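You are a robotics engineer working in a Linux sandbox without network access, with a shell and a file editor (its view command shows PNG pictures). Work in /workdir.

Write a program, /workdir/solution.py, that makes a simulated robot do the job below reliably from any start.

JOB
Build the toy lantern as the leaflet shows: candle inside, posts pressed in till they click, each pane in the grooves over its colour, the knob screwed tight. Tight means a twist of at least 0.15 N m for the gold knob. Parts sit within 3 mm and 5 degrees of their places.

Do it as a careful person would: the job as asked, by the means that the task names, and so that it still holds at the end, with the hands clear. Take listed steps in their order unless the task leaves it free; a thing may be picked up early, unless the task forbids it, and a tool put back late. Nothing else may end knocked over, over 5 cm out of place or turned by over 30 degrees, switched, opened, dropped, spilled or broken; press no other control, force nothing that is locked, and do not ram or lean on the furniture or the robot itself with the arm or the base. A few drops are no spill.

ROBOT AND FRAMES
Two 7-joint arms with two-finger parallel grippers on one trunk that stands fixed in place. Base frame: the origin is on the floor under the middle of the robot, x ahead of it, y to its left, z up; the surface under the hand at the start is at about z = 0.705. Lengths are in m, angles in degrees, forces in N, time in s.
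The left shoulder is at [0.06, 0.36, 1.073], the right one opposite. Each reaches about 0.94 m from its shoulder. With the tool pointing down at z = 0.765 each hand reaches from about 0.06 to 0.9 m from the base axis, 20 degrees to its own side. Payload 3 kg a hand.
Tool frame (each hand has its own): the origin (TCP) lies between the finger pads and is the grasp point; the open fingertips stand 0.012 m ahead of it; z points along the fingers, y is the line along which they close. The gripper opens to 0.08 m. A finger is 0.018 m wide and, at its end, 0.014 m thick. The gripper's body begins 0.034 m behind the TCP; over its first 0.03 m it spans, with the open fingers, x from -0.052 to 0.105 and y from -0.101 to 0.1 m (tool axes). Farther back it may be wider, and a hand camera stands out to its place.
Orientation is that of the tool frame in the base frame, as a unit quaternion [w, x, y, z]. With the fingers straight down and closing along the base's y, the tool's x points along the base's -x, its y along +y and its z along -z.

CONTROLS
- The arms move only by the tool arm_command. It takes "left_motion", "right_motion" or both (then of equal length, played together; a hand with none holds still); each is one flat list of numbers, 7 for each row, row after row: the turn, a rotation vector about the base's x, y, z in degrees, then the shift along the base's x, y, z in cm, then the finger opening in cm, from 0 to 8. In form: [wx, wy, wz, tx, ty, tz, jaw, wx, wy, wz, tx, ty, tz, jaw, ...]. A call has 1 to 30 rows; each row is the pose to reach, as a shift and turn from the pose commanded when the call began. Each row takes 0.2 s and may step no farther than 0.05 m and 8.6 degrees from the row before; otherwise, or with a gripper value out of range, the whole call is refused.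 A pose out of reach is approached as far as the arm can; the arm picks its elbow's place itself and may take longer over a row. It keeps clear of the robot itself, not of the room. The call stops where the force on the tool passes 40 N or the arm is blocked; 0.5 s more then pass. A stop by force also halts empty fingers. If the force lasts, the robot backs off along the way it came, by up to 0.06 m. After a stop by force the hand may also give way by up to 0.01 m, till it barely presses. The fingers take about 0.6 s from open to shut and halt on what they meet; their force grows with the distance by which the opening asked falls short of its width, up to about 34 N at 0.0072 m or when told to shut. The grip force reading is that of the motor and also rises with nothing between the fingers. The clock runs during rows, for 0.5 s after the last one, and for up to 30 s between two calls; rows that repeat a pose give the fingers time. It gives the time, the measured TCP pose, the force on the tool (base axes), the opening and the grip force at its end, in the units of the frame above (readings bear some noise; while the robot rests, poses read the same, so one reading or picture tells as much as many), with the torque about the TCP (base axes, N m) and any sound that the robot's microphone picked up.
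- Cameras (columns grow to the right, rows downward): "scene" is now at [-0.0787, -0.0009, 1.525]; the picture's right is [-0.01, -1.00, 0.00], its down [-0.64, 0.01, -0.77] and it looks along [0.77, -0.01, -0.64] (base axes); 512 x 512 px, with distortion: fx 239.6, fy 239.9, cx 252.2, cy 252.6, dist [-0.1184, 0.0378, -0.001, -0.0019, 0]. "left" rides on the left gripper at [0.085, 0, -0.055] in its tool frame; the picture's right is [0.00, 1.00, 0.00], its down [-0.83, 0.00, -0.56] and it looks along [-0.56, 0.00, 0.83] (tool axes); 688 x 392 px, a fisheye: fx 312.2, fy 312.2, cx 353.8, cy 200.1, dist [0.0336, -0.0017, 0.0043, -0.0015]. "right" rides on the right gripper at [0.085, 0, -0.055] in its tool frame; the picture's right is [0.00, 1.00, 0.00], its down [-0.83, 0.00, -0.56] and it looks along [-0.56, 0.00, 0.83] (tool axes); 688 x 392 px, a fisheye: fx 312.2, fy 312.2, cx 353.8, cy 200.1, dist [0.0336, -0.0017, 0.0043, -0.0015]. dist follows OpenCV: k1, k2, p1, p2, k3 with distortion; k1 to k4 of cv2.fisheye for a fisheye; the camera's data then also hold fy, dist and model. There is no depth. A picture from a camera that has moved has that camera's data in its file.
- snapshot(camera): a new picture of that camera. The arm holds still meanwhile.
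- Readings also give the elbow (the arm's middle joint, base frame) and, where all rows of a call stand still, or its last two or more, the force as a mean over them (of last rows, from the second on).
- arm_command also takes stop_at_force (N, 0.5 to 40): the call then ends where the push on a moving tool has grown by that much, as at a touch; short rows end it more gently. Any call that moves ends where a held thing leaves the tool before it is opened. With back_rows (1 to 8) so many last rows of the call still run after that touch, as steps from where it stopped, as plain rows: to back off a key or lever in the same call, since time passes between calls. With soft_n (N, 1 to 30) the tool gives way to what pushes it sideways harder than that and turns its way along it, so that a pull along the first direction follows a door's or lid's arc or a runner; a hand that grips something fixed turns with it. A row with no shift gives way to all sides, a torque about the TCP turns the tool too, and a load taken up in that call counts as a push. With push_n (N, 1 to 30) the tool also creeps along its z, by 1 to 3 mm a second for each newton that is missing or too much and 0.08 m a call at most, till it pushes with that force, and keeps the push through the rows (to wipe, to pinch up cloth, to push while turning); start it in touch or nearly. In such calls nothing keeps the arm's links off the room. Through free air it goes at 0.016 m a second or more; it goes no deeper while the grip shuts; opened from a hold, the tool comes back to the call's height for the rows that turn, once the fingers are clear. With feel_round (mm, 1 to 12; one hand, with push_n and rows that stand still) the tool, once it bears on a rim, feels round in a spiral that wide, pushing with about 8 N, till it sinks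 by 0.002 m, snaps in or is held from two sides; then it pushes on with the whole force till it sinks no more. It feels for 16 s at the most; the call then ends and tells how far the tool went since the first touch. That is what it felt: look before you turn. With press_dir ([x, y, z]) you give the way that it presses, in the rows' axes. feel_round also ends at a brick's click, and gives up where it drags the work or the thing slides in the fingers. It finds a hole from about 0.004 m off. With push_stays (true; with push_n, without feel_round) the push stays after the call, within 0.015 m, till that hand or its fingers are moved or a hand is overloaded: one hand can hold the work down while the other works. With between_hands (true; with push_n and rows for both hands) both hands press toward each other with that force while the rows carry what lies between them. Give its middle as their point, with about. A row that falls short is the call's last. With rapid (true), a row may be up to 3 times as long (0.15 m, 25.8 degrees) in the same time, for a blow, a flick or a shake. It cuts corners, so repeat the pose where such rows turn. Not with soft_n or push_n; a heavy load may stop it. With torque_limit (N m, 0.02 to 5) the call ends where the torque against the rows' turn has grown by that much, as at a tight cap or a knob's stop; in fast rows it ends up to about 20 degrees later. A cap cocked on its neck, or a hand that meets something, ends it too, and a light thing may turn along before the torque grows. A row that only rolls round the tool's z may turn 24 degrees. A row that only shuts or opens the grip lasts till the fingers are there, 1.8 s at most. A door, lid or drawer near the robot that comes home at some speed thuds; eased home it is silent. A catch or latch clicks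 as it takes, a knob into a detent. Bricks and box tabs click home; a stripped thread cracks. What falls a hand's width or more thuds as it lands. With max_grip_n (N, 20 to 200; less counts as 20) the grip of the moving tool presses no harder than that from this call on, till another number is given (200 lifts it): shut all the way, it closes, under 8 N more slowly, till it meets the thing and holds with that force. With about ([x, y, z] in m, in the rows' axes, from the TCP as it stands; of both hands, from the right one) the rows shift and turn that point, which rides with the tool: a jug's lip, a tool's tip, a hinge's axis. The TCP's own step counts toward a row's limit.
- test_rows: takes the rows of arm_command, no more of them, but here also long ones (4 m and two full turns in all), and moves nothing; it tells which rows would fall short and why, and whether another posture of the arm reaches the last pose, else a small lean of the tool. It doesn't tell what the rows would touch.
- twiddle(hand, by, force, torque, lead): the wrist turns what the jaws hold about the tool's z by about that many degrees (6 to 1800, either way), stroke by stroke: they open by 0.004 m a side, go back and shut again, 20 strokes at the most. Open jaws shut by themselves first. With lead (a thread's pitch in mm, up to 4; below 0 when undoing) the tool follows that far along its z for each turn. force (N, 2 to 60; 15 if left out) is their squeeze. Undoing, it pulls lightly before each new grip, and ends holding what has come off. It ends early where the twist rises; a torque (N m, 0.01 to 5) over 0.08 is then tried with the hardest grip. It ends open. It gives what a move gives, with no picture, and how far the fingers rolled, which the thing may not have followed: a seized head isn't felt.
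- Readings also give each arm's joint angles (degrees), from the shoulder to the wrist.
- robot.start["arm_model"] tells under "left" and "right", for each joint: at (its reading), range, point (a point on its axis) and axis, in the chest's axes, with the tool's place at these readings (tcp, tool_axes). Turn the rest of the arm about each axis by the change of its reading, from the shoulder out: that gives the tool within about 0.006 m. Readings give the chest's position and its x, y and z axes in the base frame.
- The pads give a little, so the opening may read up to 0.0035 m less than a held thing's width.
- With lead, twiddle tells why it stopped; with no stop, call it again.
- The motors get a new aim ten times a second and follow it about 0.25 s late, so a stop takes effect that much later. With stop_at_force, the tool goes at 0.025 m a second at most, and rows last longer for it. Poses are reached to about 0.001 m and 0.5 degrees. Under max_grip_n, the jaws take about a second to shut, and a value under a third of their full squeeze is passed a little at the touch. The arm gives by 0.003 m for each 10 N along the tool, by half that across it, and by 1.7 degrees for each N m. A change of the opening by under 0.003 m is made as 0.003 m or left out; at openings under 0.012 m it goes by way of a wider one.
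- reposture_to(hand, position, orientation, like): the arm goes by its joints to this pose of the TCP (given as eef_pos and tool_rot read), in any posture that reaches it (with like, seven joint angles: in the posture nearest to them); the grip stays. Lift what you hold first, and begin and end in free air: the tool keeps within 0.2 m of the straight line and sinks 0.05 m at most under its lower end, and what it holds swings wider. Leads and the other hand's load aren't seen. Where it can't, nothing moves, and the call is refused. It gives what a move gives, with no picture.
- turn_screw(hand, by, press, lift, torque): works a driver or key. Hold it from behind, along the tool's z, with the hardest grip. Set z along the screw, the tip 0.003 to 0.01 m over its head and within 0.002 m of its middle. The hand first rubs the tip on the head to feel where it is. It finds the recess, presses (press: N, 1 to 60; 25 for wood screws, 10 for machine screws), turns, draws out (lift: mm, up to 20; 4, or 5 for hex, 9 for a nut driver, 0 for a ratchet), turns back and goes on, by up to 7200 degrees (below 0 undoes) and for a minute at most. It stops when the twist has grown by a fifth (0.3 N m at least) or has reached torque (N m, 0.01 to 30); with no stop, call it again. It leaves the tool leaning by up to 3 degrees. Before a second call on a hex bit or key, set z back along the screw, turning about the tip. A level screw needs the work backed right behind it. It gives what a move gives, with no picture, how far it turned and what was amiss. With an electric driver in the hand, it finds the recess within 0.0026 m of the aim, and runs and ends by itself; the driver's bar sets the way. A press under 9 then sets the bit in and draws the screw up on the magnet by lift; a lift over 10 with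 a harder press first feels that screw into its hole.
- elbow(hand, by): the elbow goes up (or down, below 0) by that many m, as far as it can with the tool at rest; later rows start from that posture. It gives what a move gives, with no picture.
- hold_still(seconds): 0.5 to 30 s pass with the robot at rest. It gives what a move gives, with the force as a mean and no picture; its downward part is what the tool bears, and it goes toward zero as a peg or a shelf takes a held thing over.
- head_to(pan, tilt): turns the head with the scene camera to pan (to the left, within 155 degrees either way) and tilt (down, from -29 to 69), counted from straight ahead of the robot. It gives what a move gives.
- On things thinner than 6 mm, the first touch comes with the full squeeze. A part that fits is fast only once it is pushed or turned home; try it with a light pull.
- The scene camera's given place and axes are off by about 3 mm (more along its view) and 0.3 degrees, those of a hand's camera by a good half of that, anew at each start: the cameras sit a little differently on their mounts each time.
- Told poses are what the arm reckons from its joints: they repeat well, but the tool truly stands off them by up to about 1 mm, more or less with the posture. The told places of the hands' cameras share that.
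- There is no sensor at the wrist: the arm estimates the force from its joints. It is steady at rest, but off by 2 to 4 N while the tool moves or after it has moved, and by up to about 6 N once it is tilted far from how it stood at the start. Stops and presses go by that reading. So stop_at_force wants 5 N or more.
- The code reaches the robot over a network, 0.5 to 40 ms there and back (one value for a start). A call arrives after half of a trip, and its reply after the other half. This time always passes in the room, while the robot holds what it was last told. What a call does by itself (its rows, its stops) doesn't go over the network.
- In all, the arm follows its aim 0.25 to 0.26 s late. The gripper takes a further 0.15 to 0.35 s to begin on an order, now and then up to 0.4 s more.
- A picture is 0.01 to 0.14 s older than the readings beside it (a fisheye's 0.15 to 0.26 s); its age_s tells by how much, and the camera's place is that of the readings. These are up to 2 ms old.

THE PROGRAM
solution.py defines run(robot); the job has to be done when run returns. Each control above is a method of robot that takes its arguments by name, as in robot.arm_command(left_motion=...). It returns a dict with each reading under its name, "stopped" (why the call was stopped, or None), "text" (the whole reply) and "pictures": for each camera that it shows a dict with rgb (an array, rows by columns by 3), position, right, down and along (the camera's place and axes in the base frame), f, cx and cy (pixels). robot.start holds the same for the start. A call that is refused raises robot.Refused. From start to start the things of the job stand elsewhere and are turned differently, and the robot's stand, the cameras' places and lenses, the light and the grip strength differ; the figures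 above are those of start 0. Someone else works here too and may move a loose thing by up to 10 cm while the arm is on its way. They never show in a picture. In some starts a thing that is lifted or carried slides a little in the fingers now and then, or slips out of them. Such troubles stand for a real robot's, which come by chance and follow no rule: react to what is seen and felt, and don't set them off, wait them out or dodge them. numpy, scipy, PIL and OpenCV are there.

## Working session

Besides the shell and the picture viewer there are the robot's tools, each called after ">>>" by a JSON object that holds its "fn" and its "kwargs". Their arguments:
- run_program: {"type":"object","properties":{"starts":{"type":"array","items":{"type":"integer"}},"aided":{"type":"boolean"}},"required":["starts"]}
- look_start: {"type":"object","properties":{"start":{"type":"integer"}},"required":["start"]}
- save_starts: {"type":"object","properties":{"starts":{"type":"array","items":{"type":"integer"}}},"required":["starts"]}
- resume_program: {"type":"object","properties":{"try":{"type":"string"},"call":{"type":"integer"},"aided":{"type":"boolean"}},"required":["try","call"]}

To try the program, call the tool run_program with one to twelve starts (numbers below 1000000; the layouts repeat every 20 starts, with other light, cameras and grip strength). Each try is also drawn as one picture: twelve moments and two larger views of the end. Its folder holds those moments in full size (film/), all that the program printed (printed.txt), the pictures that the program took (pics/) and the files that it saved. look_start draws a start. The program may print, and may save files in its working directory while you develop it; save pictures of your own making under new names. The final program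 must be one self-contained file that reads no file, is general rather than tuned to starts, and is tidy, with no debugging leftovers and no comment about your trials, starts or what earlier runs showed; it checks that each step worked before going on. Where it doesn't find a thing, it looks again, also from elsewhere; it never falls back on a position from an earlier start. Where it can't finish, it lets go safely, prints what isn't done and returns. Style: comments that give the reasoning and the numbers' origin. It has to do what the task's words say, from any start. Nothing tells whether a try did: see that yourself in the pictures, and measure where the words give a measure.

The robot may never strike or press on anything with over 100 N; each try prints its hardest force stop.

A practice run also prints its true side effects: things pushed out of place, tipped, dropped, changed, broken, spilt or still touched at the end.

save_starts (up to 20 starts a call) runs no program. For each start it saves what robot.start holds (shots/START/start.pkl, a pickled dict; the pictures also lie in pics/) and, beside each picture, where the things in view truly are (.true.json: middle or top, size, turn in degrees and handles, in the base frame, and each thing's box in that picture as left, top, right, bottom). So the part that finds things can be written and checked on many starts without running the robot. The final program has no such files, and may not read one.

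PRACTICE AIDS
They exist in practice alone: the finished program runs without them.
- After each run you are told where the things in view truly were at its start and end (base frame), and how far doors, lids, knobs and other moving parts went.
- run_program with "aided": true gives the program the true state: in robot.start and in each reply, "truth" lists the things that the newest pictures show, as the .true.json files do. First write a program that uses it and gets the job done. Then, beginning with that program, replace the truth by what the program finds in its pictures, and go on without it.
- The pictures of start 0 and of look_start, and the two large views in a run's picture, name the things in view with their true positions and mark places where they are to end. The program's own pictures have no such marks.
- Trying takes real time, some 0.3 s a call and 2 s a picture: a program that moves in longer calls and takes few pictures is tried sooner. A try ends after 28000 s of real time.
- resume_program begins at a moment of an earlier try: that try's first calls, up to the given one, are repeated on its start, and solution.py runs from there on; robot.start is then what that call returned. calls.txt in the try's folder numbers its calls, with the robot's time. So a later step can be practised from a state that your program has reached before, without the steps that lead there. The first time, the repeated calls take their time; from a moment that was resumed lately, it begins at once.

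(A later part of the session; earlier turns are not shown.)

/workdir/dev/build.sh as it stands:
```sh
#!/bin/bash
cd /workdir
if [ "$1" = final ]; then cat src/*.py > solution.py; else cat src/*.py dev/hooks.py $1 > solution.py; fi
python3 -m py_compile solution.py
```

```bash
cd /workdir && sed -n 238,338p src/e_job.py
```

```text
        views = []
        for _ in range(4):
            before, others = part.place, self.scene.near(part.place, but=part)
            views = [*views[-1:], hand.look()]
            found, _ = refine(kind, before, views, others)
            if fit(kind.shape, found, views[-1:], slack(kind, 0.7, 1, on_floor(kind, found)), (3, 2), others)[1] < 0.5:
                return False
            part.place = found
            if len(views) > 1 and alike(before, found, 5.5 * MM, 6):
                return True
            over = drawn(grasp.tool(), part.heights().max() + 27 * MM)  # fingertips clear of it
            above = at_height(over, max(hand.now[2, 3], over[2, 3]))
            if not (hand.reaches(above, over, grasp.tool()) and hand.go(above) and hand.sink(over, 12, rest=SETTLE)):
                hand.avoid(over)
                raise FellShort(hand)
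        return False

    def grip(self, hand, grasp):
        """Sink onto the part under the hand and shut the fingers. False if they miss it."""
        tool, start = grasp.tool(), hand.now[2, 3]
        hand.go(drawn(tool, start - 5 * MM), rest=1)
        # With little to take hold of, the fingers go on till they touch the table or a rim.
        hand.sink(drawn(tool, tool[2, 3] - 5 * MM * (grasp.by_edges or grasp.shallow)), 8, rest=1)
        if hand.now[2, 3] < tool[2, 3] + 3 * MM:
            hand.set_jaw(0)
        if hand.jaw > 0 or abs(hand.width - grasp.width) > 3 * MM:
            hand.set_jaw(grasp.opening)
            hand.go(drawn(hand.now, start), step=0.01)
            hand.avoid(tool, 0.01)
            return False
        # The pads centre the part between them and turn its flats their way.
        held = inverse(hand.now) @ grasp.part.place
        nominal = inverse(tool) @ grasp.part.place
        swing = turn_of(held[:3, :3] @ nominal[:3, :3].T)[1]
        slide = (held @ inverse(nominal))[:3, 3] * [1, 0, 1]
        hand.holds, hand.grip = grasp, pose(slide, turn(y=swing)) @ nominal
        return True

    def hand_on(self, giver, place):
        """Hold a toppled part upright before the robot, and take it from above with the other hand.

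        Returns that hand, or None if it didn't get the part."""
        kind, toppled = giver.holds.kind, giver.holds.part
        if giver.grip[0, 2] > 0:  # a pane's end that is nearer the camera becomes its foot
            giver.grip, toppled.place = upended(kind, giver.grip), upended(kind, toppled.place)
        level = pose([0.55, 0, 0], giver.grip[:3, :3].T)  # both arms reach there with room at their joints
        level = pose(level[:3, 3], turn(z=-110 * giver.side - giver.yaw(level)) @ level[:3, :3])
        with contextlib.suppress(FellShort):
            self.travel(giver, at_height(level, self.cruise(giver, level)))
            part = Part(kind, giver.now @ giver.grip)
            taker, grasp = self.choose_grasp([part], place)
            if not grasp:
                return None
            taker.jaw = grasp.opening
            over = at_height(grasp.tool(), part.heights().max() + 32 * MM)
            aside = pose(over[:3, 3] + 30 * MM * UP, turn(z=-30 * taker.side * (kind in PANES)) @ over[:3, :3])
            self.park(taker, height=aside[2, 3])
            views = self.pictures(taker, [aside, over])
            # The giver's pads hold it square, but it may have swung or slid between them.
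            closing = np.abs(giver.grip[1, :3])
            part.place, share = fit(kind.shape, part.place, views, (*(3 - 2 * closing), *(0.3 + 2.7 * closing)),
                                    others=placed(fingers(giver.width), giver.now))
            if len(views) == 2 and share > 0.4 and self.grip(taker, grasp):
                opening, giver.holds = giver.holds.opening, None
                giver.set_jaw(opening)
                giver.go(giver.now @ pose(-0.08 * UP), step=0.02)
                spot = (toppled.place @ kind.middle)[:2, 3]  # free now, should it have to be put back
                part.place = pose([*spot, TABLE_Z - kind.points[:, 2].min()], part.place[:3, :3])
                return taker
            taker.rise(0.06)
        return None

    def put_back(self, hand):
        """Set the part down where it was taken, so that it stands straight again."""
        part = hand.holds.part
        print(f"The {part.kind.name} is put back.")
        tool = part.place @ inverse(hand.grip)
        self.travel(hand, shifted(tool, (SLIDE + 20 * MM) * UP))
        hand.sink(shifted(tool, -2 * MM * UP), 8)
        self.let_go(hand)
        self.scene.loose.append(part)

    def let_go(self, hand):
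        """Open in two steps, so as not to flick the part, and draw the fingers off it."""
        grasp, hand.holds = hand.holds, None
        hand.set_jaw(min(hand.width + 5 * MM, 0.08))
        hand.set_jaw(grasp.opening)
        hand.rise(max(grasp.kind.top - grasp.kind.grasp, 0) + 22 * MM, rest=SETTLE)

    # ------------------------------------------------------------ putting in

    def aim(self, hand, place):
        """Bring the part over its seat, measuring the lantern and the grip on the way.

        Returns the tool's pose with the part seated, or None if it can't get there as it is held."""
        kind, scene = hand.holds.kind, self.scene
        broad = kind is ROOF  # it hides what lies under it, so it is held aside at first
        for _ in range(5):
            cost, chosen = self.choose_seat(hand, hand.holds, hand.grip, place, scene.relief())
            if cost == np.inf:
                break
```

```bash
cd /workdir && cat -n src/c_hand.py
```

```text
     1	
     2	
     3	# ---------------------------------------------------------------- moving
     4	
     5	class Slipped(Exception):
     6	    """The part is no longer in the fingers of the hand that is named."""
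     7	
     8	
     9	class GiveUp(Exception):
    10	    """The job can't be finished; the message says why."""
    11	
    12	
    13	class FellShort(GiveUp):
    14	    """The arm could not get to where it was sent."""
    15	
    16	    def __init__(self, hand):
    17	        super().__init__(f"the {hand.name} arm can't get to where it is needed")
    18	
    19	
    20	# How far from the shoulder, seen from above, the wrist is at ease. Nearer, the elbow folds up to
    21	# its stop (at 0.30 m) when the wrist passes shoulder height; at 0.80 m the arm is straight.
    22	NEAREST, FARTHEST, STRETCHED = 0.345, 0.765, 0.80
    23	TOO_MUCH = 5000  # trouble, as counted further down, that rules a grasp out
    24	
    25	
    26	class Hand:
    27	    """One arm with its gripper and camera. Poses are the tool's, in the base frame."""
    28	
    29	    def __init__(self, robot, name):
    30	        self.robot, self.name = robot, name
    31	        self.side = 1 if name == "left" else -1
    32	        self.middle = -75 * self.side  # the yaw in the middle of the last joint's range
    33	        self.mount = np.zeros(6)  # how the camera truly sits against its told place
    34	        self.jaw = 0.08
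    35	        self.holds = None  # the grasp on the part in the fingers
    36	        self.grip = None  # that part's pose in the tool frame
    37	        self.clicked = False  # whether a click was heard since this was last cleared
    38	        self.avoided = []  # poses that didn't work out, each with the distance to keep from it
    39	        self.twists = []  # every reading of the torque about the vertical
    40	        self.usual = list(robot.start[name + "_joint angles"])  # elbow up
    41	        self.take_in(robot.start)
    42	
    43	    def take_in(self, reply):
    44	        w, x, y, z = reply[self.name + "_tool_rot"]
    45	        self.now = pose(reply[self.name + "_eef_pos"], Rotation.from_quat([x, y, z, w]).as_matrix())
    46	        self.force = np.array(reply[self.name + "_ft_force"])
    47	        self.twists.append(reply[self.name + "_torque"][2])
    48	        self.width = reply[self.name + "_grip_width"]
    49	        self.elbow = np.array(reply[self.name + "_elbow"])
    50	        self.halted = bool(reply.get("stopped")) or "out of reach" in reply["text"]
    51	        self.listen(reply)
    52	        if self.holds and self.width < self.holds.width / 3:
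    53	            self.holds = None
    54	            raise Slipped(self)
    55	
    56	    def listen(self, reply):
    57	        self.clicked |= "snap" in reply["text"] or "click" in reply["text"]
    58	
    59	    def avoid(self, tool, distance=0.12):
    60	        """Note a pose that was out of reach or blocked, so that others are preferred to it."""
    61	        self.avoided.append((tool, distance))
    62	
    63	    def load(self):
    64	        """The pieces of the part in the fingers, as (piece, pose)."""
    65	        return placed(self.holds.kind.shape, self.now @ self.grip) if self.holds else []
    66	
    67	    def yaw(self, tool):
    68	        """The tool's turn about the vertical (0: camera toward the robot), without a jump
    69	        within the last joint's range."""
    70	        closing = tool[:3, 1]
    71	        return self.middle + wrap(np.degrees(np.arctan2(-closing[0], closing[1])) - self.middle)
    72	
    73	    def outward(self, tool, shoulder=1):
    74	        """From the own shoulder (-1: the other) to the wrist, 0.21 m behind the TCP, seen from above."""
    75	        return (carry(tool, -0.21 * UP) - [0.06, 0.36 * self.side * shoulder, 0]) * [1, 1, 0]
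    76	
    77	    def intruding(self, tool):
    78	        """The trouble of working on the other hand's side, which may well reach the same part."""
    79	        inward = -self.side * tool[1, 3]
    80	        return 200 * (inward > 0.03) + 100 * inward
    81	
    82	    def eased(self, tool, least=NEAREST, most=FARTHEST):
    83	        """The pose, shifted toward the shoulder or away from it as far as the arm needs."""
    84	        outward = self.outward(tool)
    85	        distance = np.linalg.norm(outward)
    86	        return shifted(tool, unit(outward) * (np.clip(distance, least, most) - distance))
    87	
    88	    def motion(self, poses):
    89	        """These poses as the rows of a call. A turn runs on past 180 degrees without a jump."""
    90	        rows, last = [], np.zeros(3)
    91	        for each in poses:
    92	            short = turn_of(each[:3, :3] @ self.now[:3, :3].T)
    93	            last = min(short, short - 360 * unit(short), key=lambda way: np.linalg.norm(way - last))
    94	            rows += [*last, *(100 * (each[:3, 3] - self.now[:3, 3])), 100 * self.jaw]
    95	        return {self.name + "_motion": [round(float(value), 4) for value in rows]}
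    96	
    97	    def play(self, poses, **options):
    98	        """One arm_command through these poses, a row each. Pushes go straight down."""
    99	        if "push_n" in options and tilt_of(self.now) < 178:
   100	            options["press_dir"] = [0, 0, -1]
   101	        self.take_in(self.robot.arm_command(**self.motion(poses), **options))
   102	
   103	    def line(self, start, end, step):
   104	        """Poses from start to end, at most step and 8 degrees apart: straight, but round the shoulder."""
   105	        swing = self.yaw(end) - self.yaw(start)
   106	        lean = turn_of((turn(z=swing) @ start[:3, :3]).T @ end[:3, :3])
   107	        least = min(NEAREST, *np.linalg.norm([self.outward(start), self.outward(end)], axis=1))
   108	        for count in itertools.count(int((abs(swing) + np.linalg.norm(lean)) / 8) + 1):
   109	            poses = [pose(start[:3, 3] + s * (end - start)[:3, 3], turn(z=s * swing) @ start[:3, :3] @ turn(*(s * lean)))
   110	                     for s in np.linspace(0, 1, count + 1)]
   111	            poses = [self.eased(each, least, np.inf) for each in poses]
   112	            if np.linalg.norm(np.diff(poses, axis=0)[:, :3, 3], axis=1).max() <= step or count > 100:
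   113	                return poses[1:]
   114	
   115	    def path(self, targets, step=0.04):
   116	        return [each for start, end in zip((self.now, *targets), targets) for each in self.line(start, end, step)]
   117	
   118	    def reaches(self, *targets):
   119	        """Whether the arm can go through the targets, asked without moving."""
   120	        poses = self.path(targets)
   121	        poses = poses[::-((len(poses) + 29) // 30)][::-1]  # a test takes 30 rows too, but longer ones
   122	        return "fall short" not in self.robot.test_rows(**self.motion(poses))["text"]
   123	
   124	    def reposture(self, tool):
   125	        """By the joints to this pose in free air, with the elbow up."""
   126	        x, y, z, w = Rotation.from_matrix(tool[:3, :3]).as_quat()
   127	        with contextlib.suppress(self.robot.Refused):
   128	            self.take_in(self.robot.reposture_to(hand=self.name, position=tool[:3, 3].tolist(),
   129	                                                 orientation=[w, x, y, z], like=self.usual))
   130	
   131	    def go(self, *targets, step=0.04, rest=0, **options):
   132	        """Through the targets, then so many rows at rest. Tells whether the tool got there."""
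   133	        poses = self.path(targets, step) + [targets[-1]] * rest
   134	        # A call takes 30 rows, and its turns must stay well under 180 degrees.
   135	        for chunk in np.array_split(np.array(poses), (len(poses) + 19) // 20):
   136	            self.play(chunk, **options)
   137	            if self.halted:
   138	                return False
   139	        return True
   140	
   141	    def rise(self, height, **options):
   142	        return self.go(shifted(self.now, height * UP), step=8 * MM, **options)
   143	
   144	    def unload(self):
   145	        """Take back a push, which leaves the arm's aim 0.55 mm deeper for each newton."""
   146	        self.rise(MM + max(self.force[2], 0) * 0.55 * MM)
   147	
   148	    def sink(self, target, force=5, **options):
   149	        """Down to the target, slowly, unless the tool touches something. Tells whether it got there."""
   150	        return self.go(target, step=(2 if force <= 5 else 5) * MM, stop_at_force=force, **options)
   151	
   152	    def drag(self, way):
   153	        """Draw along what the tool rests on, in short pulls: fingers that slide off it would take the tray along."""
   154	        self.play([self.now] * 3, push_n=7)
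   155	        level, count = self.now[2, 3], int(np.linalg.norm(way) / (12 * MM)) + 1
   156	        for _ in range(count):
   157	            if not self.go(shifted(self.now, way / count), step=3 * MM, push_n=7) or self.now[2, 3] < level - 2 * MM:
   158	                break
   159	
   160	    def roll(self, degrees, step=23, **options):
   161	        """Turn about the vertical on the spot. Returns how far the tool really turned."""
   162	        start, left = self.yaw(self.now), degrees
   163	        while abs(left) > 0.5:
   164	            part = np.clip(left, -25 * step, 25 * step).clip(-160, 160)
   165	            shares = np.arange(1, np.ceil(abs(part) / step) + 1) / np.ceil(abs(part) / step)
   166	            left -= part
   167	            self.play([pose(self.now[:3, 3], turn(z=s * part) @ self.now[:3, :3]) for s in shares], **options)
   168	            if self.halted:
   169	                break
   170	        return self.yaw(self.now) - start
   171	
   172	    def set_jaw(self, opening):
   173	        self.jaw = opening
   174	        self.play([self.now])
   175	
   176	    def look(self):
   177	        reply = self.robot.snapshot(camera=self.name)
   178	        self.listen(reply)
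   179	        view = View(reply["pictures"][self.name], self.width, self.mount)
   180	        self.now = view.tool  # told ten times finer than in the readings
   181	        return view
   182	
   183	
   184	def tool_at(position, yaw, lean=0):
   185	    """The tool pointing down, or leaning about its closing line (above 0: away from its camera)."""
   186	    return pose(position, turn(z=yaw) @ turn(y=lean) @ DOWN)
   187	
   188	
   189	def at_height(tool, z):
   190	    return shifted(tool, (z - tool[2, 3]) * UP)
   191	
   192	
   193	def backed(tool, z):
   194	    """The tool drawn back along its own axis to this height, so that it keeps its target in view."""
   195	    return shifted(tool, tool[:3, 2] * (z - tool[2, 3]) / tool[2, 2])
   196	
   197	
   198	def drawn(tool, z):
   199	    """The tool at this height, moved as steeply as it can be while a part slides between its fingers."""
   200	    way = UP - tool[2, 1] * tool[:3, 1]
   201	    return shifted(tool, way * (z - tool[2, 3]) / way[2])
   202	
   203	
   204	def calibrate(hand, views, base):
   205	    """Find how the hand's camera really sits, from views of the base with the tool turned.
   206	
   207	    The cameras sit about 2 mm and 0.2 degrees off; the base lies level on the table."""
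   208	    edges = []
   209	    for view in views:
   210	        place, _ = fit(BASE.shape, base, [view], (10, 10, 5, 1, 1, 5))
   211	        found = match_edges(view, BASE.shape, place, 2, ())
   212	        edges.append(found[found[:, 7] > 0])
   213	    base = pose([*base[:2, 3], BASE_Z], turn(z=yaw_of(base)))
   214	
   215	    def residuals(x):
   216	        return np.concatenate([misses(view, each, base @ nudge(x[:6]), view.told @ nudge(x[6:]))
   217	                               for view, each in zip(views, edges)])
   218	
   219	    x = np.zeros(12)
   220	    spread = np.array([10 * MM, 10 * MM, 0.7 * MM, 0.1, 0.1, 5, 2 * MM, 2 * MM, 2 * MM, 0.2, 0.2, 0.2])
   221	    for scale in (5, 1, 0.5):
   222	        x = robust_solve(residuals, x, spread, scale)
   223	    hand.mount = x[6:]
   224	    return base @ nudge(x[:6]), np.mean(np.abs(residuals(x)) < 1)
   225	
   226	
   227	# ---------------------------------------------------------------- keeping clear
   228	
   229	def hand_boxes(shut, opened):
   230	    """Gripper, its motor, camera, wrist, and the fingers on their way between two openings, as x, y and z
   231	    ranges in mm (tool frame)."""
   232	    boxes = [((-32, 32), (-102, 102), (-70, -34)), ((-54, -20), (-19, 19), (-85, -44)),
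   233	             ((30, 113), (-16, 16), (-85, -48)), ((-50, 50), (-50, 50), (-130, -110)),
   234	             ((-88, 88), (-88, 88), (-190, -180))]
   235	    inner, outer = shut / MM / 2, opened / MM / 2
   236	    for side in (-1, 1):
   237	        boxes += [((-10, 10), (side * inner, side * (outer + 14)), (-10, 12)),
   238	                  ((-12, 12), (side * inner, side * (outer + 27)), (-34, -10))]
   239	    return boxes
   240	
   241	
   242	@functools.cache
   243	def hand_points(shut, opened):
   244	    """Points 7 mm apart throughout those boxes."""
   245	    return MM * np.concatenate([np.stack(np.meshgrid(*[np.linspace(a, b, int(abs(b - a) / 7) + 2) for a, b in each]),
   246	                                         axis=-1).reshape(-1, 3) for each in hand_boxes(shut, opened)])
   247	
   248	
   249	class Relief:
   250	    """How high things stand round a point of the table, in 2 mm cells."""
   251	
   252	    def __init__(self, things, middle):
   253	        self.corner = middle[:2] - 0.3
   254	        self.heights = np.full((300, 300), TABLE_Z, np.float32)
   255	        for piece, place in things:
   256	            points = carry(place, piece.points)
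   257	            covered = cv2.fillConvexPoly(np.zeros((300, 300), np.uint8), cv2.convexHull(self.cells(points)), 1)
   258	            rows, columns = np.nonzero(covered)
   259	            faces = piece.faces @ inverse(place)
   260	            faces = faces[faces[:, 2] > 0.2]  # those that look upward; steeper ones count as walls
   261	            tops = -((np.column_stack([columns, rows]) * 2 * MM + self.corner) @ faces[:, :2].T + faces[:, 3]) / faces[:, 2]
   262	            self.heights[rows, columns] = np.maximum(self.heights[rows, columns], tops.min(axis=1, initial=points[:, 2].max()))
   263	        self.grown = {}
   264	
   265	    def cells(self, points):
   266	        return ((points[:, :2] - self.corner) / (2 * MM)).round().astype(np.int32)
   267	
   268	    def touched(self, points, margin):
   269	        """Which points would touch something if they were off sideways by so many mm."""
   270	        if margin not in self.grown:
   271	            disc = cv2.getStructuringElement(cv2.MORPH_ELLIPSE, (margin + 1, margin + 1))
   272	            self.grown[margin] = cv2.dilate(self.heights, disc)
   273	        columns, rows = self.cells(points).clip(0, 299).T
   274	        return points[:, 2] < self.grown[margin][rows, columns] + 1.5 * MM
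   275	
   276	    def room(self, points):
   277	        """How many mm (up to 16) the points may be off sideways and still clear everything, or None."""
   278	        return next((margin for margin in (16, 10, 6, 2, 0) if not self.touched(points, margin).any()), None)
   279	
   280	    def open_ways(self, points):
   281	        """The level shifts, up to 0.12 m, on which these points meet nothing that they don't touch already."""
   282	        points = points[~self.touched(points, 0)]
   283	        for yaw in range(0, 360, 15):
   284	            for length in range(3, 121, 3):
   285	                way = length * MM * turn(z=yaw)[:, 0]
   286	                if self.touched(points + way, 0).any():
   287	                    break
   288	                if length in (15, 30, 54, 84, 120):
   289	                    yield way
   290	
   291	
   292	def trouble(hand, tool, grasp, relief, liked=None):
   293	    """How awkward it is to sink to this pose from above, in degrees of wrist turn.
   294	
   295	    Best is a pose with room round it, within easy reach, upright and near the yaw liked (else with
   296	    the camera toward the robot)."""
   297	    yaw = hand.yaw(tool)
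   298	    own, other = (np.linalg.norm(hand.outward(tool, shoulder)) for shoulder in (1, -1))
   299	    room = relief.room(carry(tool, hand_points(grasp.width, grasp.opening)))
   300	    crowding = {16: 0, 10: 60, 6: 160, 2: 400, 0: TOO_MUCH, None: np.inf}[room]
   301	    strain = abs(yaw - (hand.middle / 3 if liked is None else liked)) + 1000 * (abs(yaw - hand.middle) > 150)
   302	    reach = 25 * max(NEAREST - min(own, other), own - FARTHEST, 0) / MM + TOO_MUCH * (own > STRETCHED)
   303	    failed = any(alike(tool, at_height(each, tool[2, 3]), distance, 40) for each, distance in hand.avoided)
   304	    lean = 180 - tilt_of(tool)
   305	    return crowding + strain + reach + 10 * lean + lean ** 2 / 20 + 2000 * failed
```

```bash
cd /workdir && cat -n src/d_scene.py
```

```text
     1	
     2	
     3	# ---------------------------------------------------------------- what stands where
     4	
     5	class Part:
     6	    """A loose part, standing or as it has fallen."""
     7	
     8	    def __init__(self, kind, place):
     9	        self.kind, self.place = kind, place
    10	
    11	    def upright(self):
    12	        return tilt_of(self.place) < 8  # a pane leans by up to 4 degrees in its rack
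    13	
    14	    def heights(self):
    15	        return carry(self.place, self.kind.points)[:, 2]
    16	
    17	    def grasps(self):
    18	        """Every way of taking it with the tool no more than 50 degrees off the vertical.
    19	
    20	        A post or pane that has toppled is taken across its foot, the camera toward that end, and
    21	        handed on to the other hand. A pane has the same print both ways up, so either end will do."""
    22	        kind = self.kind
    23	        heights = (kind.grasp, 27 * MM) if kind is CANDLE else (kind.grasp,)  # the fingertips over a rim or its ring
    24	        leans = range(-30, 31, 15) if self.upright() else range(-60, 61, 5)
    25	        ways = [(yaw, lean, height) for yaw in range(0, 360, kind.period or 15) for height in heights
    26	                for lean in leans if abs(lean) <= kind.lean]
    27	        if kind in (POST, *PANES):
    28	            across = [(yaw, -lean, height * MM) for yaw in range(0, 360, 90) for lean in (90, 105, 75)
    29	                      for height in (36, 26, 44, 16) if lean > 80 or height < 30]  # out of the other hand's way
    30	            if kind is POST:
    31	                ways += across + [(*way, True) for way in across if way[1] == -90]
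    32	            else:
    33	                ways += across + [(yaw, 180 + lean, kind.top - height) for yaw, lean, height in across]
    34	        return [grasp for grasp in (Grasp(self, *way) for way in ways) if tilt_of(self.place @ grasp.on_part) > 130]
    35	
    36	
    37	class Grasp:
    38	    """A way of holding a part: the tool's turn about the part's axis, its lean against that axis
    39	    (degrees), and the TCP's height on it. A shallow one has only the fingertips on a lying post."""
    40	
    41	    def __init__(self, part, yaw, lean, height, shallow=False):
    42	        self.part, self.kind, self.lean, self.height, self.shallow = part, part.kind, lean, height, shallow
    43	        self.handed_on = abs(lean) > 60
    44	        self.by_edges = part.kind in PANES and yaw % 180 == 90
    45	        self.width = 73 * MM if self.by_edges else part.kind.width
    46	        self.opening = min(self.width + (18 if part.upright() else 10) * MM, 0.08)
    47	        short = 0  # of the part's axis
    48	        if shallow:
    49	            short = 17 * MM  # 4 mm down its side, which is 2 mm over a tray's rim
    50	        elif self.handed_on and part.kind in PANES and not self.by_edges:
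    51	            short = 19 * MM  # so that the pane's edge clears the gripper
    52	        self.on_part = tool_at(height * UP + turn(z=yaw)[:, 0] * np.sign(lean) * short, yaw, lean)
    53	
    54	    def tool(self):
    55	        """The tool's pose, raised where a fingertip's corner would hang too low."""
    56	        tool = self.part.place @ self.on_part
    57	        if self.part.upright():
    58	            floor, wide = tool[2, 3] - 12 * MM, 0
    59	        else:
    60	            floor, wide = max(self.part.heights().min(), TABLE_Z) + 2 * MM, self.opening / 2 + 14 * MM
    61	        lowest = carry(tool, [(9 * MM * a, wide * b, 12 * MM) for a, b in CORNERS])[:, 2].min()
    62	        return drawn(tool, tool[2, 3] + max(floor - lowest, 0))
    63	
    64	
    65	class Press:
    66	    """The shut fingers, upright and at this yaw, set down on the middle of a part."""
    67	
    68	    width = opening = 0.0
    69	
    70	    def __init__(self, part, yaw):
    71	        self.part, self.kind, self.yaw = part, part.kind, yaw
    72	
    73	    def tool(self):
    74	        line = carry(self.part.place, self.kind.middle[:3, 3]) + np.arange(80)[:, None] * MM * UP
    75	        inside = np.min([piece.distance(carry(inverse(self.part.place), line)) for piece in self.kind.shape], axis=0) < MM
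    76	        return tool_at(line[inside][-1] + 12 * MM * UP, self.yaw)
    77	
    78	
    79	def upended(kind, place):
    80	    """A post's or pane's pose with its ends changed over."""
    81	    return place @ kind.middle @ pose(rotation=turn(y=180)) @ inverse(kind.middle)
    82	
    83	
    84	def on_floor(kind, place):
    85	    """Whether a part at this pose stands on the table, a tray or its rack."""
    86	    return Part(kind, place).upright() and min(abs(place[2, 3] - z) for z in kind.floors) < 5 * MM
    87	
    88	
    89	def laid_flat(kind, place):
    90	    """The poses near this one at which the part lies flat on the table or in a tray, its y axis up."""
    91	    along = unit(place[:3, 2] * [1, 1, 0])
    92	    middle = pose((place @ kind.middle)[:3, 3], np.column_stack([np.cross(UP, along), UP, along]))
    93	    return [at_height(middle, z + kind.points[:, 1].max()) @ inverse(kind.middle) for z in (TABLE_Z, TRAY_Z)]
    94	
    95	
    96	def slack(kind, shift, degrees, standing):
    97	    """A spread for fit. A standing part may be shifted and turned, and a pane leans in its rack;
    98	    one that has dropped may lie anyhow."""
    99	    if standing:
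   100	        return shift, shift, 0.5, 2 * (kind in PANES), 0, degrees * (kind.period > 0)
   101	    return shift, shift, shift, degrees, degrees, degrees * (kind.period > 0)
   102	
   103	
   104	def refine(kind, guess, views, others=()):
   105	    """Fit a part on each floor that it may stand or lie on or, where that fails, free to lift and tilt.
   106	
   107	    A post is so slim that its turn may be far off: where it fits badly, other turns are tried.
   108	    One that lies rests on a side."""
   109	    lying = tilt_of(guess) > 60
   110	
   111	    def best_of(guesses, spread, reaches):
   112	        best = guess, 0
   113	        for yaw in (0, -30, 30) if kind is POST and not lying else (0,):
   114	            for each in guesses if best[1] < 0.8 else ():
   115	                place, share = fit(kind.shape, each @ pose(rotation=turn(z=yaw)), views, spread, reaches, others)
   116	                if share > best[1] and Part(kind, place).heights().min() > TABLE_Z - 6 * MM:
   117	                    best = place, share
   118	        return best
   119	
   120	    if lying:
   121	        resting = best_of(laid_flat(kind, guess), (8, 0.5, 8, 0, 8, 0), (12, 6, 3, 2))
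   122	    else:
   123	        resting = best_of([at_height(guess, z) for z in kind.floors if on_floor(kind, guess)],
   124	                          slack(kind, 8, 12, True), (12, 6, 3, 2))
   125	    if resting[1] > (0.8 if kind.period else 0.6):  # glossy round parts fit less well
   126	        return resting
   127	    spread = (8, 8, 8, 8, 8, 1) if kind is POST and lying else slack(kind, 8, 8, False)
   128	    free = best_of([guess, shifted(guess, 15 * MM * UP)], spread, (16, 12, 6, 3, 2))
   129	    return free if free[1] > resting[1] + 0.1 else resting
   130	
   131	
   132	def stubs_fit(place, views):
   133	    """How strong the edges are where a post at this pose has its bare wooden pin and tenon."""
   134	    total = 0
   135	    for view, piece in itertools.product(views, POST.shape[1:]):
   136	        points, pixels, normal = outline(view, piece, place, 1.0)
   137	        keep = view.within(pixels) & ~view.hidden(carry(place, points), [(POST.shape[0], place)], "black")
   138	        colours = sample(view.rgb, pixels[:, None] + np.array([-1.2, 1.2])[:, None] * normal[:, None])
   139	        total += np.linalg.norm(colours[:, 0] - colours[:, 1], axis=1)[keep].sum()
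   140	    return total
   141	
   142	
   143	def showing(views, shape, place):
   144	    """The views that have most of the shape in sight."""
   145	    corners = carry(place, np.concatenate([piece.points for piece in shape if piece.colour]))
   146	    return [view for view in views
   147	            if np.mean(view.within(view.project(corners)) & ~view.hidden(corners, ())) > 0.7]
   148	
   149	
   150	def agreement(kind, place, views):
   151	    """How well a part fits in the two views that suit it best.
   152	
   153	    A true part fits in every view; the toys and the leaflet's drawings fit in one at most."""
   154	    spread = slack(kind, 4, 6, True) if on_floor(kind, place) else slack(kind, 2, 2, False)
   155	    shares = sorted(fit(kind.shape, place, [view], spread, (6, 3, 2))[1] for view in showing(views, kind.shape, place))
   156	    return np.mean([0.4, *shares][-2:])
   157	
   158	
   159	def confirm(kind, guesses, views):
   160	    """The poses that these rough ones lead to, each with how well the part fits there."""
   161	    results = []
   162	    for guess in guesses:
   163	        seen = showing(views, kind.shape, guess)
   164	        if seen:
   165	            place, _ = refine(kind, guess, seen)
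   166	            if kind is POST and tilt_of(place) > 60:
   167	                place = max(place, upended(kind, place), key=lambda each: stubs_fit(each, seen))
   168	            # The freer a fit was to turn and lift the shape, the better it has to be.
   169	            flat = any(alike(place, each, 2 * MM, 1) for each in laid_flat(kind, place))
   170	            results.append((place, agreement(kind, place, seen) - (0 if on_floor(kind, place) else 0.04 if flat else 0.1)))
   171	    return results
   172	
   173	
   174	def among(kind, place, places):
   175	    return any(alike(place @ kind.middle, other @ kind.middle, 25 * MM) for other in places)
   176	
   177	
   178	def best_places(kind, results, least):
   179	    """The places that fit better than this, best first, each thing once."""
   180	    places = []
   181	    for place, share in sorted(results, key=lambda each: -each[1]):
   182	        if share > least and not among(kind, place, places):
   183	            places.append(place)
   184	    return places
   185	
   186	
   187	def pane_kind(place, views):
   188	    """A pane's colour is the one that covers most of it; the other is its print."""
   189	    points = carry(place, MM * np.array([(x, 0, z) for x in range(-33, 34, 6) for z in range(30, 97, 6)]))
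   190	    red = sum((sample(view.mask("red"), view.project(points)[None])
   191	               - sample(view.mask("yellow"), view.project(points)[None])).sum()
   192	              for view in showing(views, RED_PANE.shape, place) or views)
   193	    return RED_PANE if red > 0 else YELLOW_PANE
   194	
   195	
   196	def row_pose(places, along):
   197	    """The pose on the table of a full row of four parts (60 mm apart) along the x or y axis, or None."""
   198	    if len(places) == 4:
   199	        points = np.array(sorted((place[:2, 3] for place in places), key=lambda point: point[along]))
   200	        if np.allclose(np.linalg.norm(np.diff(points, axis=0), axis=1), 0.06, atol=0.008):
   201	            x, y = points[-1] - points[0]
   202	            return pose([*points.mean(axis=0), TABLE_Z], turn(z=np.degrees(np.arctan2(y, x)) - 90 * along))
   203	    return None
   204	
   205	
   206	def square_up(posts, earlier):
   207	    """Posts stand square in their rack, 60 mm apart: the row tells their turn better than each alone."""
   208	    for part, old in itertools.product(posts, earlier):
   209	        if apart(part.place, old.place) < 8 * MM:
   210	            part.place = pose(part.place[:3, 3], old.place[:3, :3])
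   211	    for one, other in sorted(itertools.combinations(posts, 2), key=lambda two: apart(two[0].place, two[1].place)):
   212	        if abs(wrap(apart(one.place, other.place), 0.06)) < 5 * MM:
   213	            x, y = (one.place - other.place)[:2, 3]
   214	            for part in (one, other):
   215	                part.place = pose(part.place[:3, 3], turn(z=np.degrees(np.arctan2(y, x))))
   216	
   217	
   218	class Scene:
   219	    """The lantern as far as it is built, the loose parts and the trays."""
   220	
   221	    def __init__(self):
   222	        self.base = None
   223	        self.todo, self.built = list(STEPS), []
   224	        self.lantern = list(BASE.shape)  # in the base's own frame
   225	        self.loose = []
   226	        self.trays, self.leaflet = {}, []
   227	        self.first_views, self.first_parts = [], []  # the table before anything was touched
   228	
   229	    def next_step(self):
   230	        """The leaflet's next step. The panes' order is free, so a fallen one waits till the rack is empty."""
   231	        standing = [part.kind for part in self.loose if part.upright()]
   232	        if self.todo[0][0] in PANES:
   233	            return next((step for step in self.todo if step[0] in PANES and step[0] in standing), self.todo[0])
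   234	        return self.todo[0]
   235	
   236	    def add(self, kind, place):
   237	        self.todo = [step for step in self.todo if step[1] is not place]
   238	        self.built.append((kind, place))
   239	        self.lantern += moved(kind.shape, place)
   240	
   241	    def things(self, but=None):
   242	        """Every piece that stands on the table, as (piece, pose)."""
   243	        return [*placed(self.lantern, self.base), *sum(self.trays.values(), []),
   244	                *[each for part in self.loose if part is not but for each in placed(part.kind.shape, part.place)]]
   245	
   246	    def relief(self, part=None, more=()):
   247	        """The heights round a loose part, without that part, or else round the lantern."""
   248	        return Relief([*self.things(but=part), *self.leaflet, *more], (part.place if part else self.base)[:3, 3])
   249	
   250	    def top(self):
   251	        if self.base is None:
   252	            return RACK_Z + POST.top
   253	        return max(carry(place, piece.points)[:, 2].max() for piece, place in self.things())
   254	
   255	    def near(self, place, but=None):
   256	        """The pieces close enough to hide a part at this place or to blend with it."""
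   257	        return [(piece, at) for piece, at in self.things(but)
   258	                if np.linalg.norm(carry(at, piece.points.mean(axis=0))[:2] - place[:2, 3]) < 0.17]
   259	
   260	    def find_lantern(self, views):
   261	        """Look for the lantern all over the table: by its fields, or by its roof once that hides them."""
   262	        roofed = ROOF in [kind for kind, _ in self.built]
   263	        kind = Kind("lantern", moved(ROOF.shape, seat(0, 0, 100)), 90, BASE.floors) if roofed else BASE
   264	        rotations = [turn(z=yaw) for yaw in range(0, kind.period, 10)]
   265	        best, last = 0.5, [] if self.base is None else [self.base]
   266	        for guess in last + candidates(kind.shape, views, BASE_Z, rotations, 5):
   267	            seen = showing(views, kind.shape, guess)
   268	            if roofed:  # red panes and the round roof blur its outline
   269	                guess, _ = max((fit(kind.shape, guess @ pose(rotation=turn(z=yaw)), seen, (20, 20, 0.5, 0, 0, 15), (30, 20, 12, 6))
   270	                                for yaw in (0, -30, 30)), key=lambda each: each[1])
   271	            # Of the turns that look alike, the one nearest to the last keeps the seats' order.
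   272	            yaws = yaw_of(guess) + np.arange(0, 360, kind.period)
   273	            for yaw in sorted(yaws, key=lambda each: abs(wrap(each - sum(map(yaw_of, last))))):
   274	                place, share = fit(self.lantern, pose(guess[:3, 3], turn(z=yaw)), seen, (8, 8, 0.5, 0, 0, 8))
   275	                if share > best + 0.02:
   276	                    best, found = share, place
   277	        if best > 0.5:
   278	            self.base = found
   279	        return best > 0.5
   280	
   281	    def fallen_guesses(self, kind, views, standing):
   282	        """Rough poses at which a part of this shape may have come to rest after a fall."""
   283	        if kind in (ROOF, ROUND_ROOF):  # too broad to topple
   284	            return []
   285	        if not kind.period:
   286	            rotations = [turn(z=yaw) @ turn(x=90) for yaw in range(0, 360, 10)]
   287	            return candidates(kind.shape, views, TRAY_Z + kind.points[:, 1].max(), rotations, 20)
   288	        places = tumbled(kind.shape[0], views, self.first_views, placed(self.lantern, self.base), 25)
   289	        places = [min(place, upended(kind, place), key=tilt_of) for place in places]
   290	        if kind is POST:  # most likely it rests on one of its sides
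   291	            return [place @ pose(rotation=turn(z=-np.degrees(np.arctan2(*place[2, :2])))) for place in places]
   292	        # A pane on its long edge in the rack differs too little from the one that stood there.
   293	        return places + [place @ pose([-49 * MM, 0, 36.5 * MM], turn(y=90)) for place in standing]
   294	
   295	    def sift(self, kind, guesses, views):
   296	        """The places, with their fit, where these guesses lead to what can be a part.
   297	
   298	        A thing that fitted as well before anything was touched, where no part stood, is a toy, a shadow
   299	        or a drawing."""
   300	        first = [part.place for part in self.first_parts if part.kind in kind.twins]
   301	        built = [self.base @ place for each, place in self.built if each in kind.twins]
   302	        return [(place, share) for place, share in confirm(kind, guesses, views)
   303	                if share > 0.5 and not among(kind, place, built)
   304	                and (among(kind, place, first) or agreement(kind, place, self.first_views) < share - 0.1)]
   305	
   306	    def find_kind(self, kind, views):
   307	        """As many parts of this shape as are still needed. Fallen ones are sought where too few are seen to stand."""
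   308	        count = sum(each in kind.twins for each, _ in self.todo)
   309	        rotations = [turn(z=yaw) for yaw in range(0, max(kind.period, 1), 10)]
   310	        results = self.sift(kind, candidates(kind.shape, views, np.mean(kind.floors), rotations, 20), views)
   311	        standing = best_places(kind, results, 0)
   312	        if self.first_views and len(best_places(kind, results, 0.85)) < count:
   313	            results += self.sift(kind, self.fallen_guesses(kind, views, standing), views)
   314	        places = best_places(kind, results, 0.62 if kind.period else 0.72)[:count]  # a circle is easily matched
   315	        if count == 4 and not self.first_views:  # four in a row are in their rack, even if one is hard to see
   316	            along, tray_shape = (1, POST_TRAY) if kind is POST else (0, PANE_TRAY)
   317	            rows = [four for four in itertools.combinations(standing, 4) if row_pose(four, along) is not None]
   318	            if rows:
   319	                places, self.trays[along] = rows[0], placed(tray_shape, row_pose(rows[0], along))
   320	        return [Part(pane_kind(place, views) if kind in PANES else kind, place) for place in places]
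   321	
   322	    def racked_posts(self):
   323	        return [part for part in self.loose if part.kind is POST and on_floor(POST, part.place)]
   324	
   325	    def find_parts(self, views):
   326	        """Look for all parts that are not built in yet. Tells whether they and both trays are found."""
   327	        earlier = self.racked_posts()
   328	        kinds = dict.fromkeys(kind.twins[0] for kind, _ in self.todo)
   329	        self.loose = [part for kind in kinds for part in self.find_kind(kind, views)]
   330	        square_up(self.racked_posts(), earlier)
   331	        return len(self.trays) == 2 and Counter(part.kind for part in self.loose) == Counter(kind for kind, _ in self.todo)
   332	
   333	    def find_leaflet(self, views):
   334	        """Look for the leaflet behind the posts, so that the hands can keep clear of it."""
   335	        guesses = [pose([part.place[0, 3] + 0.14, part.place[1, 3], TABLE_Z], turn(z=yaw))
   336	                   for part in self.racked_posts() for yaw in (-10, 0, 10)]
   337	        place, share = max((fit(LEAFLET, guess, views, (40, 40, 0, 0, 0, 10), (30, 20, 12, 6, 3)) for guess in guesses),
   338	                           key=lambda each: each[1], default=(None, 0))
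   339	        self.leaflet = placed(LEAFLET, place) if share > 0.25 else []
   340	
   341	    def remember(self, views):
   342	        """Keep how the untouched table looks, to tell later what has changed."""
   343	        self.first_views, self.first_parts = views, [Part(part.kind, part.place) for part in self.loose]
```

```bash
cd /workdir && cat dev/hooks.py && cat dev/resume.py && cat dev/t33.py && ls runs | tail -15 && ls runs/039_start519
```

```text
# ======== dev hooks
import time as _time, json as _json, sys as _sys
_log = open('log.txt', 'w')
_state = {'pic': 0, 'calls': -2, 'quiet': 0}
def LOG(*a):
    _log.write(' '.join(str(x) for x in a) + '\n'); _log.flush()
np.set_printoptions(suppress=True, linewidth=200)
def p6(T):
    R = T[:3, :3] if T[2, 2] > -0.5 else T[:3, :3] @ DOWN
    if abs(T[2, 1]) > .8: R = T[:3, :3] @ turn(x=-90)
    return '[' + ' '.join(f'{x:.1f}' for x in np.r_[T[:3, 3]*1000, turn_of(R @ turn(z=-yaw_of(R)))[:2], yaw_of(R)]) + ']'
_take_in = Hand.take_in
_known = ('t:', 'left_', 'right_', 'left joints', 'right joints', 'chest', 'head pan', 'stop')
_last = {}
_TN = {'candle': 'toy candle', 'post': 'lantern post', 'red pane': 'red picture pane', 'yellow pane': 'yellow picture pane', 'square roof': 'square lantern roof', 'bead': 'green lantern bead', 'round roof': 'round lantern roof', 'knob': 'gold knob'}
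def _take(self, reply):
    try:
        return _take_in(self, reply)
    finally:
        if reply is not _last.get(self.name):
            _last[self.name] = reply
            _state['calls'] += 1
            extra = [l for l in reply['text'].split('\n') if l and not l.startswith(_known)]
            tr = ''
            if self.holds and 'truth' in reply:
                c = [o for o in reply['truth'] if o['name'] == _TN[self.holds.kind.name]]
                if c:
                    o = min(c, key=lambda o: np.linalg.norm(np.array(o['centre']) - self.now[:3, 3]))
                    tr = f"T{np.round(carry(inverse(self.now), o['centre'])*1000).astype(int).tolist()} tilt {o['tilt']}"
            LOG(f"    c{_state['calls']} t{reply['t']:.0f}", self.name[0], p6(self.now), 'F', *reply[self.name+'_ft_force'], 'Tz', reply[self.name+'_torque'][2], 'w', round(self.width*1000, 1), (reply['stopped'] or '').split('; the comm')[0].replace('the force on the tool changed by as much as was asked','TOUCH').replace('stopped in ',''), extra or '', tr, 'E', round(reply[self.name+'_elbow'][2]*100), 'J', *[round(x) for x in reply[self.name+'_joint angles']])
            if 'truth' in reply:
                with open('truth.txt', 'a') as f: f.write(_json.dumps([_state['calls'], [(o['name'], o.get('centre'), o.get('yaw'), o.get('tilt')) for o in reply['truth']]]) + '\n')
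Hand.take_in = _take
_reaches = Hand.reaches
def _rc(self, *t):
    test = self.robot.test_rows; box_ = []
    class R:
        Refused = self.robot.Refused
        def test_rows(_, **k): box_.append(test(**k)); return box_[0]
    robot, self.robot = self.robot, R()
    try: r = _reaches(self, *t)
    finally: self.robot = robot
    _state['calls'] += TESTS_COUNT
    if not r: LOG('   NOREACH', self.name, p6(t[-1]), box_[0]['text'][:230])
    return r
TESTS_COUNT = 1
Hand.reaches = _rc
_rp = Hand.reposture
def _rp2(self, t): LOG('   REPOSTURE', self.name); return _rp(self, t)
Hand.reposture = _rp2
_look = Hand.look
def _lk(self):
    v = _look(self); _state['pic'] += 1; _state['calls'] += 1; v.number = _state['pic']
    with open('views.txt', 'a') as f: f.write(_json.dumps([v.number, self.name, self.width, list(self.mount), _state['calls']]) + '\n')
    return v
Hand.look = _lk
_fit = fit
def fit(shape, guess, views, spread, *a, **k):
    r = _fit(shape, guess, views, spread, *a, **k)
    who = _sys._getframe(1).f_code.co_name
    if not _state['quiet'] and who not in ('calibrate', '<listcomp>', 'refine', 'best_of'):
        LOG('   fit', who, [getattr(v, 'number', 0) for v in views], p6(r[0]), 'd', p6(inverse(guess) @ r[0]), f'{r[1]:.2f}')
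        with open('fits.txt', 'a') as f: f.write(_json.dumps([who, [getattr(v, 'number', 0) for v in views], guess.tolist(), r[0].tolist(), r[1]]) + '\n')
    return r
_refine = refine
def refine(kind, guess, views, *a, **k):
    r = _refine(kind, guess, views, *a, **k)
    if not _state['quiet']: LOG('   refine', kind.name, [v.number for v in views], p6(r[0]), 'd', p6(inverse(guess) @ r[0]), f'{r[1]:.2f}')
    return r
import pickle as _pickle, base64 as _b64
_KINDS = {k.name: k for k in (CANDLE, POST, RED_PANE, YELLOW_PANE, ROOF, BEAD, ROUND_ROOF, KNOB)}
def _dump(job, name):
    s = job.scene
    d = dict(base=s.base, built=[i for i, st in enumerate(STEPS) if not any(st[1] is t[1] for t in s.todo)], loose=[(p.kind.name, p.place) for p in s.loose], trays={k: v[0][1] for k, v in s.trays.items()}, leaflet=[p for _, p in s.leaflet],
             hands=[dict(mount=h.mount, jaw=h.jaw, holds=h.holds and (h.holds.kind.name, h.holds.part.place), grip=h.grip) for h in job.hands])
    with open('states.txt', 'a') as f: f.write(f"{_state['calls']} {name} {_b64.b64encode(_pickle.dumps(d)).decode()}\n")
def _restore(job, text):
    d = _pickle.loads(_b64.b64decode(text)); s = job.scene
    s.first_views = [job.hands[0].look()]
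    s.base = d['base']
    for i in (range(d['built']) if isinstance(d['built'], int) else d['built']): s.add(*STEPS[i])
    s.loose = [Part(_KINDS[n], p) for n, p in d['loose']]
    s.remember(s.first_views)
    s.trays = {k: placed((PANE_TRAY, POST_TRAY)[k], v) for k, v in d['trays'].items()}
    s.leaflet = [(LEAFLET[0], p) for p in d.get('leaflet', [])]
    for h, e in zip(job.hands, d['hands']):
        h.mount, h.jaw, h.holds, h.grip = e['mount'], e['jaw'], e['holds'] and Grasp(Part(_KINDS[e['holds'][0]], e['holds'][1]), 0, 0, _KINDS[e['holds'][0]].grasp), e['grip']
def _wrap(cls, name, quiet=False, after=None):
    f = getattr(cls, name)
    def g(self, *a, **k):
        LOG('>', name, *[getattr(x, 'name', None) or getattr(getattr(x, 'kind', None), 'name', '') for x in a])
        _state['quiet'] += quiet
        if name in ('build_in', 'aim', 'enter', 'screw'): _dump(self, name)
        try: r = f(self, *a, **k)
        finally: _state['quiet'] -= quiet
        if isinstance(r, (bool, np.bool_, float, str)) or after or name == 'inspect': LOG('<', name, round(r*1000, 1) if isinstance(r, float) else r if isinstance(r, (bool, np.bool_, str)) else '', after(self) if after else '')
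        return r
    setattr(cls, name, g)
_wrap(Scene, 'find_lantern', True, lambda s: p6(s.base) if s.base is not None else '')
_wrap(Scene, 'find_leaflet', True, lambda s: p6(s.leaflet[0][1]) if s.leaflet else 'NONE')
_wrap(Scene, 'find_parts', True, lambda s: ' '.join(p.kind.name + p6(p.place) + ('' if p.upright() else 'FALLEN') for p in s.loose) + f' trays {len(s.trays)}')
for _n in [n for n, v in vars(Job).items() if callable(v) and not n.startswith('_') and not isinstance(v, staticmethod) and n not in ('cruise', 'travel', 'fly', 'park', 'see_lantern', 'see_grip', 'tighten', 'pictures', 'choose_grasp', 'choose_seat', 'put_in', 'look_again', 'start_thread')]:
    _wrap(Job, _n)
_calibrate = calibrate
def calibrate(hand, *a):
    r = _calibrate(hand, *a); LOG('   calibrated', hand.name, p6(r[0]), round(r[1], 2), np.round(hand.mount * [1e3, 1e3, 1e3, 1, 1, 1], 2)); return r
# usage: resume.py run call  -> builds solution.py that goes on from the state saved at that call (build_in states)
import sys,subprocess
run,call=sys.argv[1:3]
L=[l.split() for l in open(f'/workdir/runs/{run}/states.txt')]
print([(l[0],l[1]) for l in L if l[1]=='build_in'])
l=[l for l in L if l[0]==call][0]
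extra=open(sys.argv[3]).read() if len(sys.argv)>3 else ''
open('/workdir/dev/r.py','w').write(f"\nJob.begin = lambda self: _restore(self, {l[2]!r})\n_STATE = {l[2]!r}\n"+extra)
subprocess.run(['/workdir/dev/build.sh','dev/r.py'])
import glob,re,json,os,numpy as np,sys
pool=[]
for d in sorted(glob.glob('/workdir/runs/0[2-9]*')):
    if not any(a in d for a in sys.argv[1:]) or not os.path.exists(d+'/truth.txt'): continue
    s=open(d+'/log.txt').read()
    if '> screw' not in s: continue
    a=s[:s.index('> screw')]; a=s[a.rindex('> enter'):]
    a=a.split('< screw',1)[0].split('> see_home')[0] if '> take_again' not in a.split('> screw')[0] else a.split('< screw',1)[0]
    rows=re.findall(r'c(\d+) t\d+ (\w) \[(.*?)\] F (.*?) Tz (\S+) w (\S+)',a)
    who=rows[-1][1]
    T={}
    for l in open(d+'/truth.txt'):
        c,t=json.loads(l); T[c]={o[0]:o for o in t}
    rel=0; last=None; cw=[]; ccw=[]; other=[]; load=[]; base=[]
    for c,h,p,F,tz,wd in rows:
        p=[float(x) for x in p.split()]; t=T.get(int(c),{}); tz=float(tz); wd=float(wd)
        if not('gold knob' in t and 'square lantern roof' in t): continue
        r=t['gold knob'][2]-t['square lantern roof'][2]; base.append(t['square lantern roof'][2])
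        if last:
            dy=(last[0]-p[5]+10)%360-10
            rel+=(last[2]-r+10)%360-10 if wd<30 and last[1]<30 and h==last[3] else (last[2]-r+180)%360-180
            if h==who:
                if rel<2140: (other if abs(dy)<3 else cw if wd<30 else ccw).append(tz)
                elif wd<30 and dy>.5: load.append((rel,tz,float(F.split()[2]),dy))
        last=(p[5],wd,r,h)
    if not load: continue
    lv=np.mean(cw); L=np.array(load); fin=L[:,0].max(); end=L[L[:,0]>=fin-2]
    print(d[-12:],who,'cw %.2f ccw %.2f other %.2f'%(lv,np.mean(ccw),np.mean(other)),'final',int(fin),'n',len(L),'T end %.2f (n %d)'%(end[:,1].mean()-lv,len(end)),'base turned',round((base[-1]-base[0]+180)%360-180),'w',wd, ' '.join('%d:%.2f'%(b,L[(L[:,0]>=b)&(L[:,0]<b+4),1].mean()-lv) for b in range(2152,2180,4) if ((L[:,0]>=b)&(L[:,0]<b+4)).sum()>1))
    pool+=[(x[0],x[1]-lv) for x in L]
P=np.array(pool)
print([(b,round(P[(P[:,0]>=b)&(P[:,0]<b+3),1].mean(),2),int(((P[:,0]>=b)&(P[:,0]<b+3)).sum())) for b in range(2140,2182,3) if ((P[:,0]>=b)&(P[:,0]<b+3)).any()])
038_start506
038_start507
038_start508
038_start509
039_start510
039_start511
039_start512
039_start513
039_start514
039_start515
039_start516
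039_start517
039_start518
039_start519
040_start519
calls.txt
film
film.png
fits.txt
log.txt
pics
printed.txt
solution.py
states.txt
truth.txt
views.txt
```

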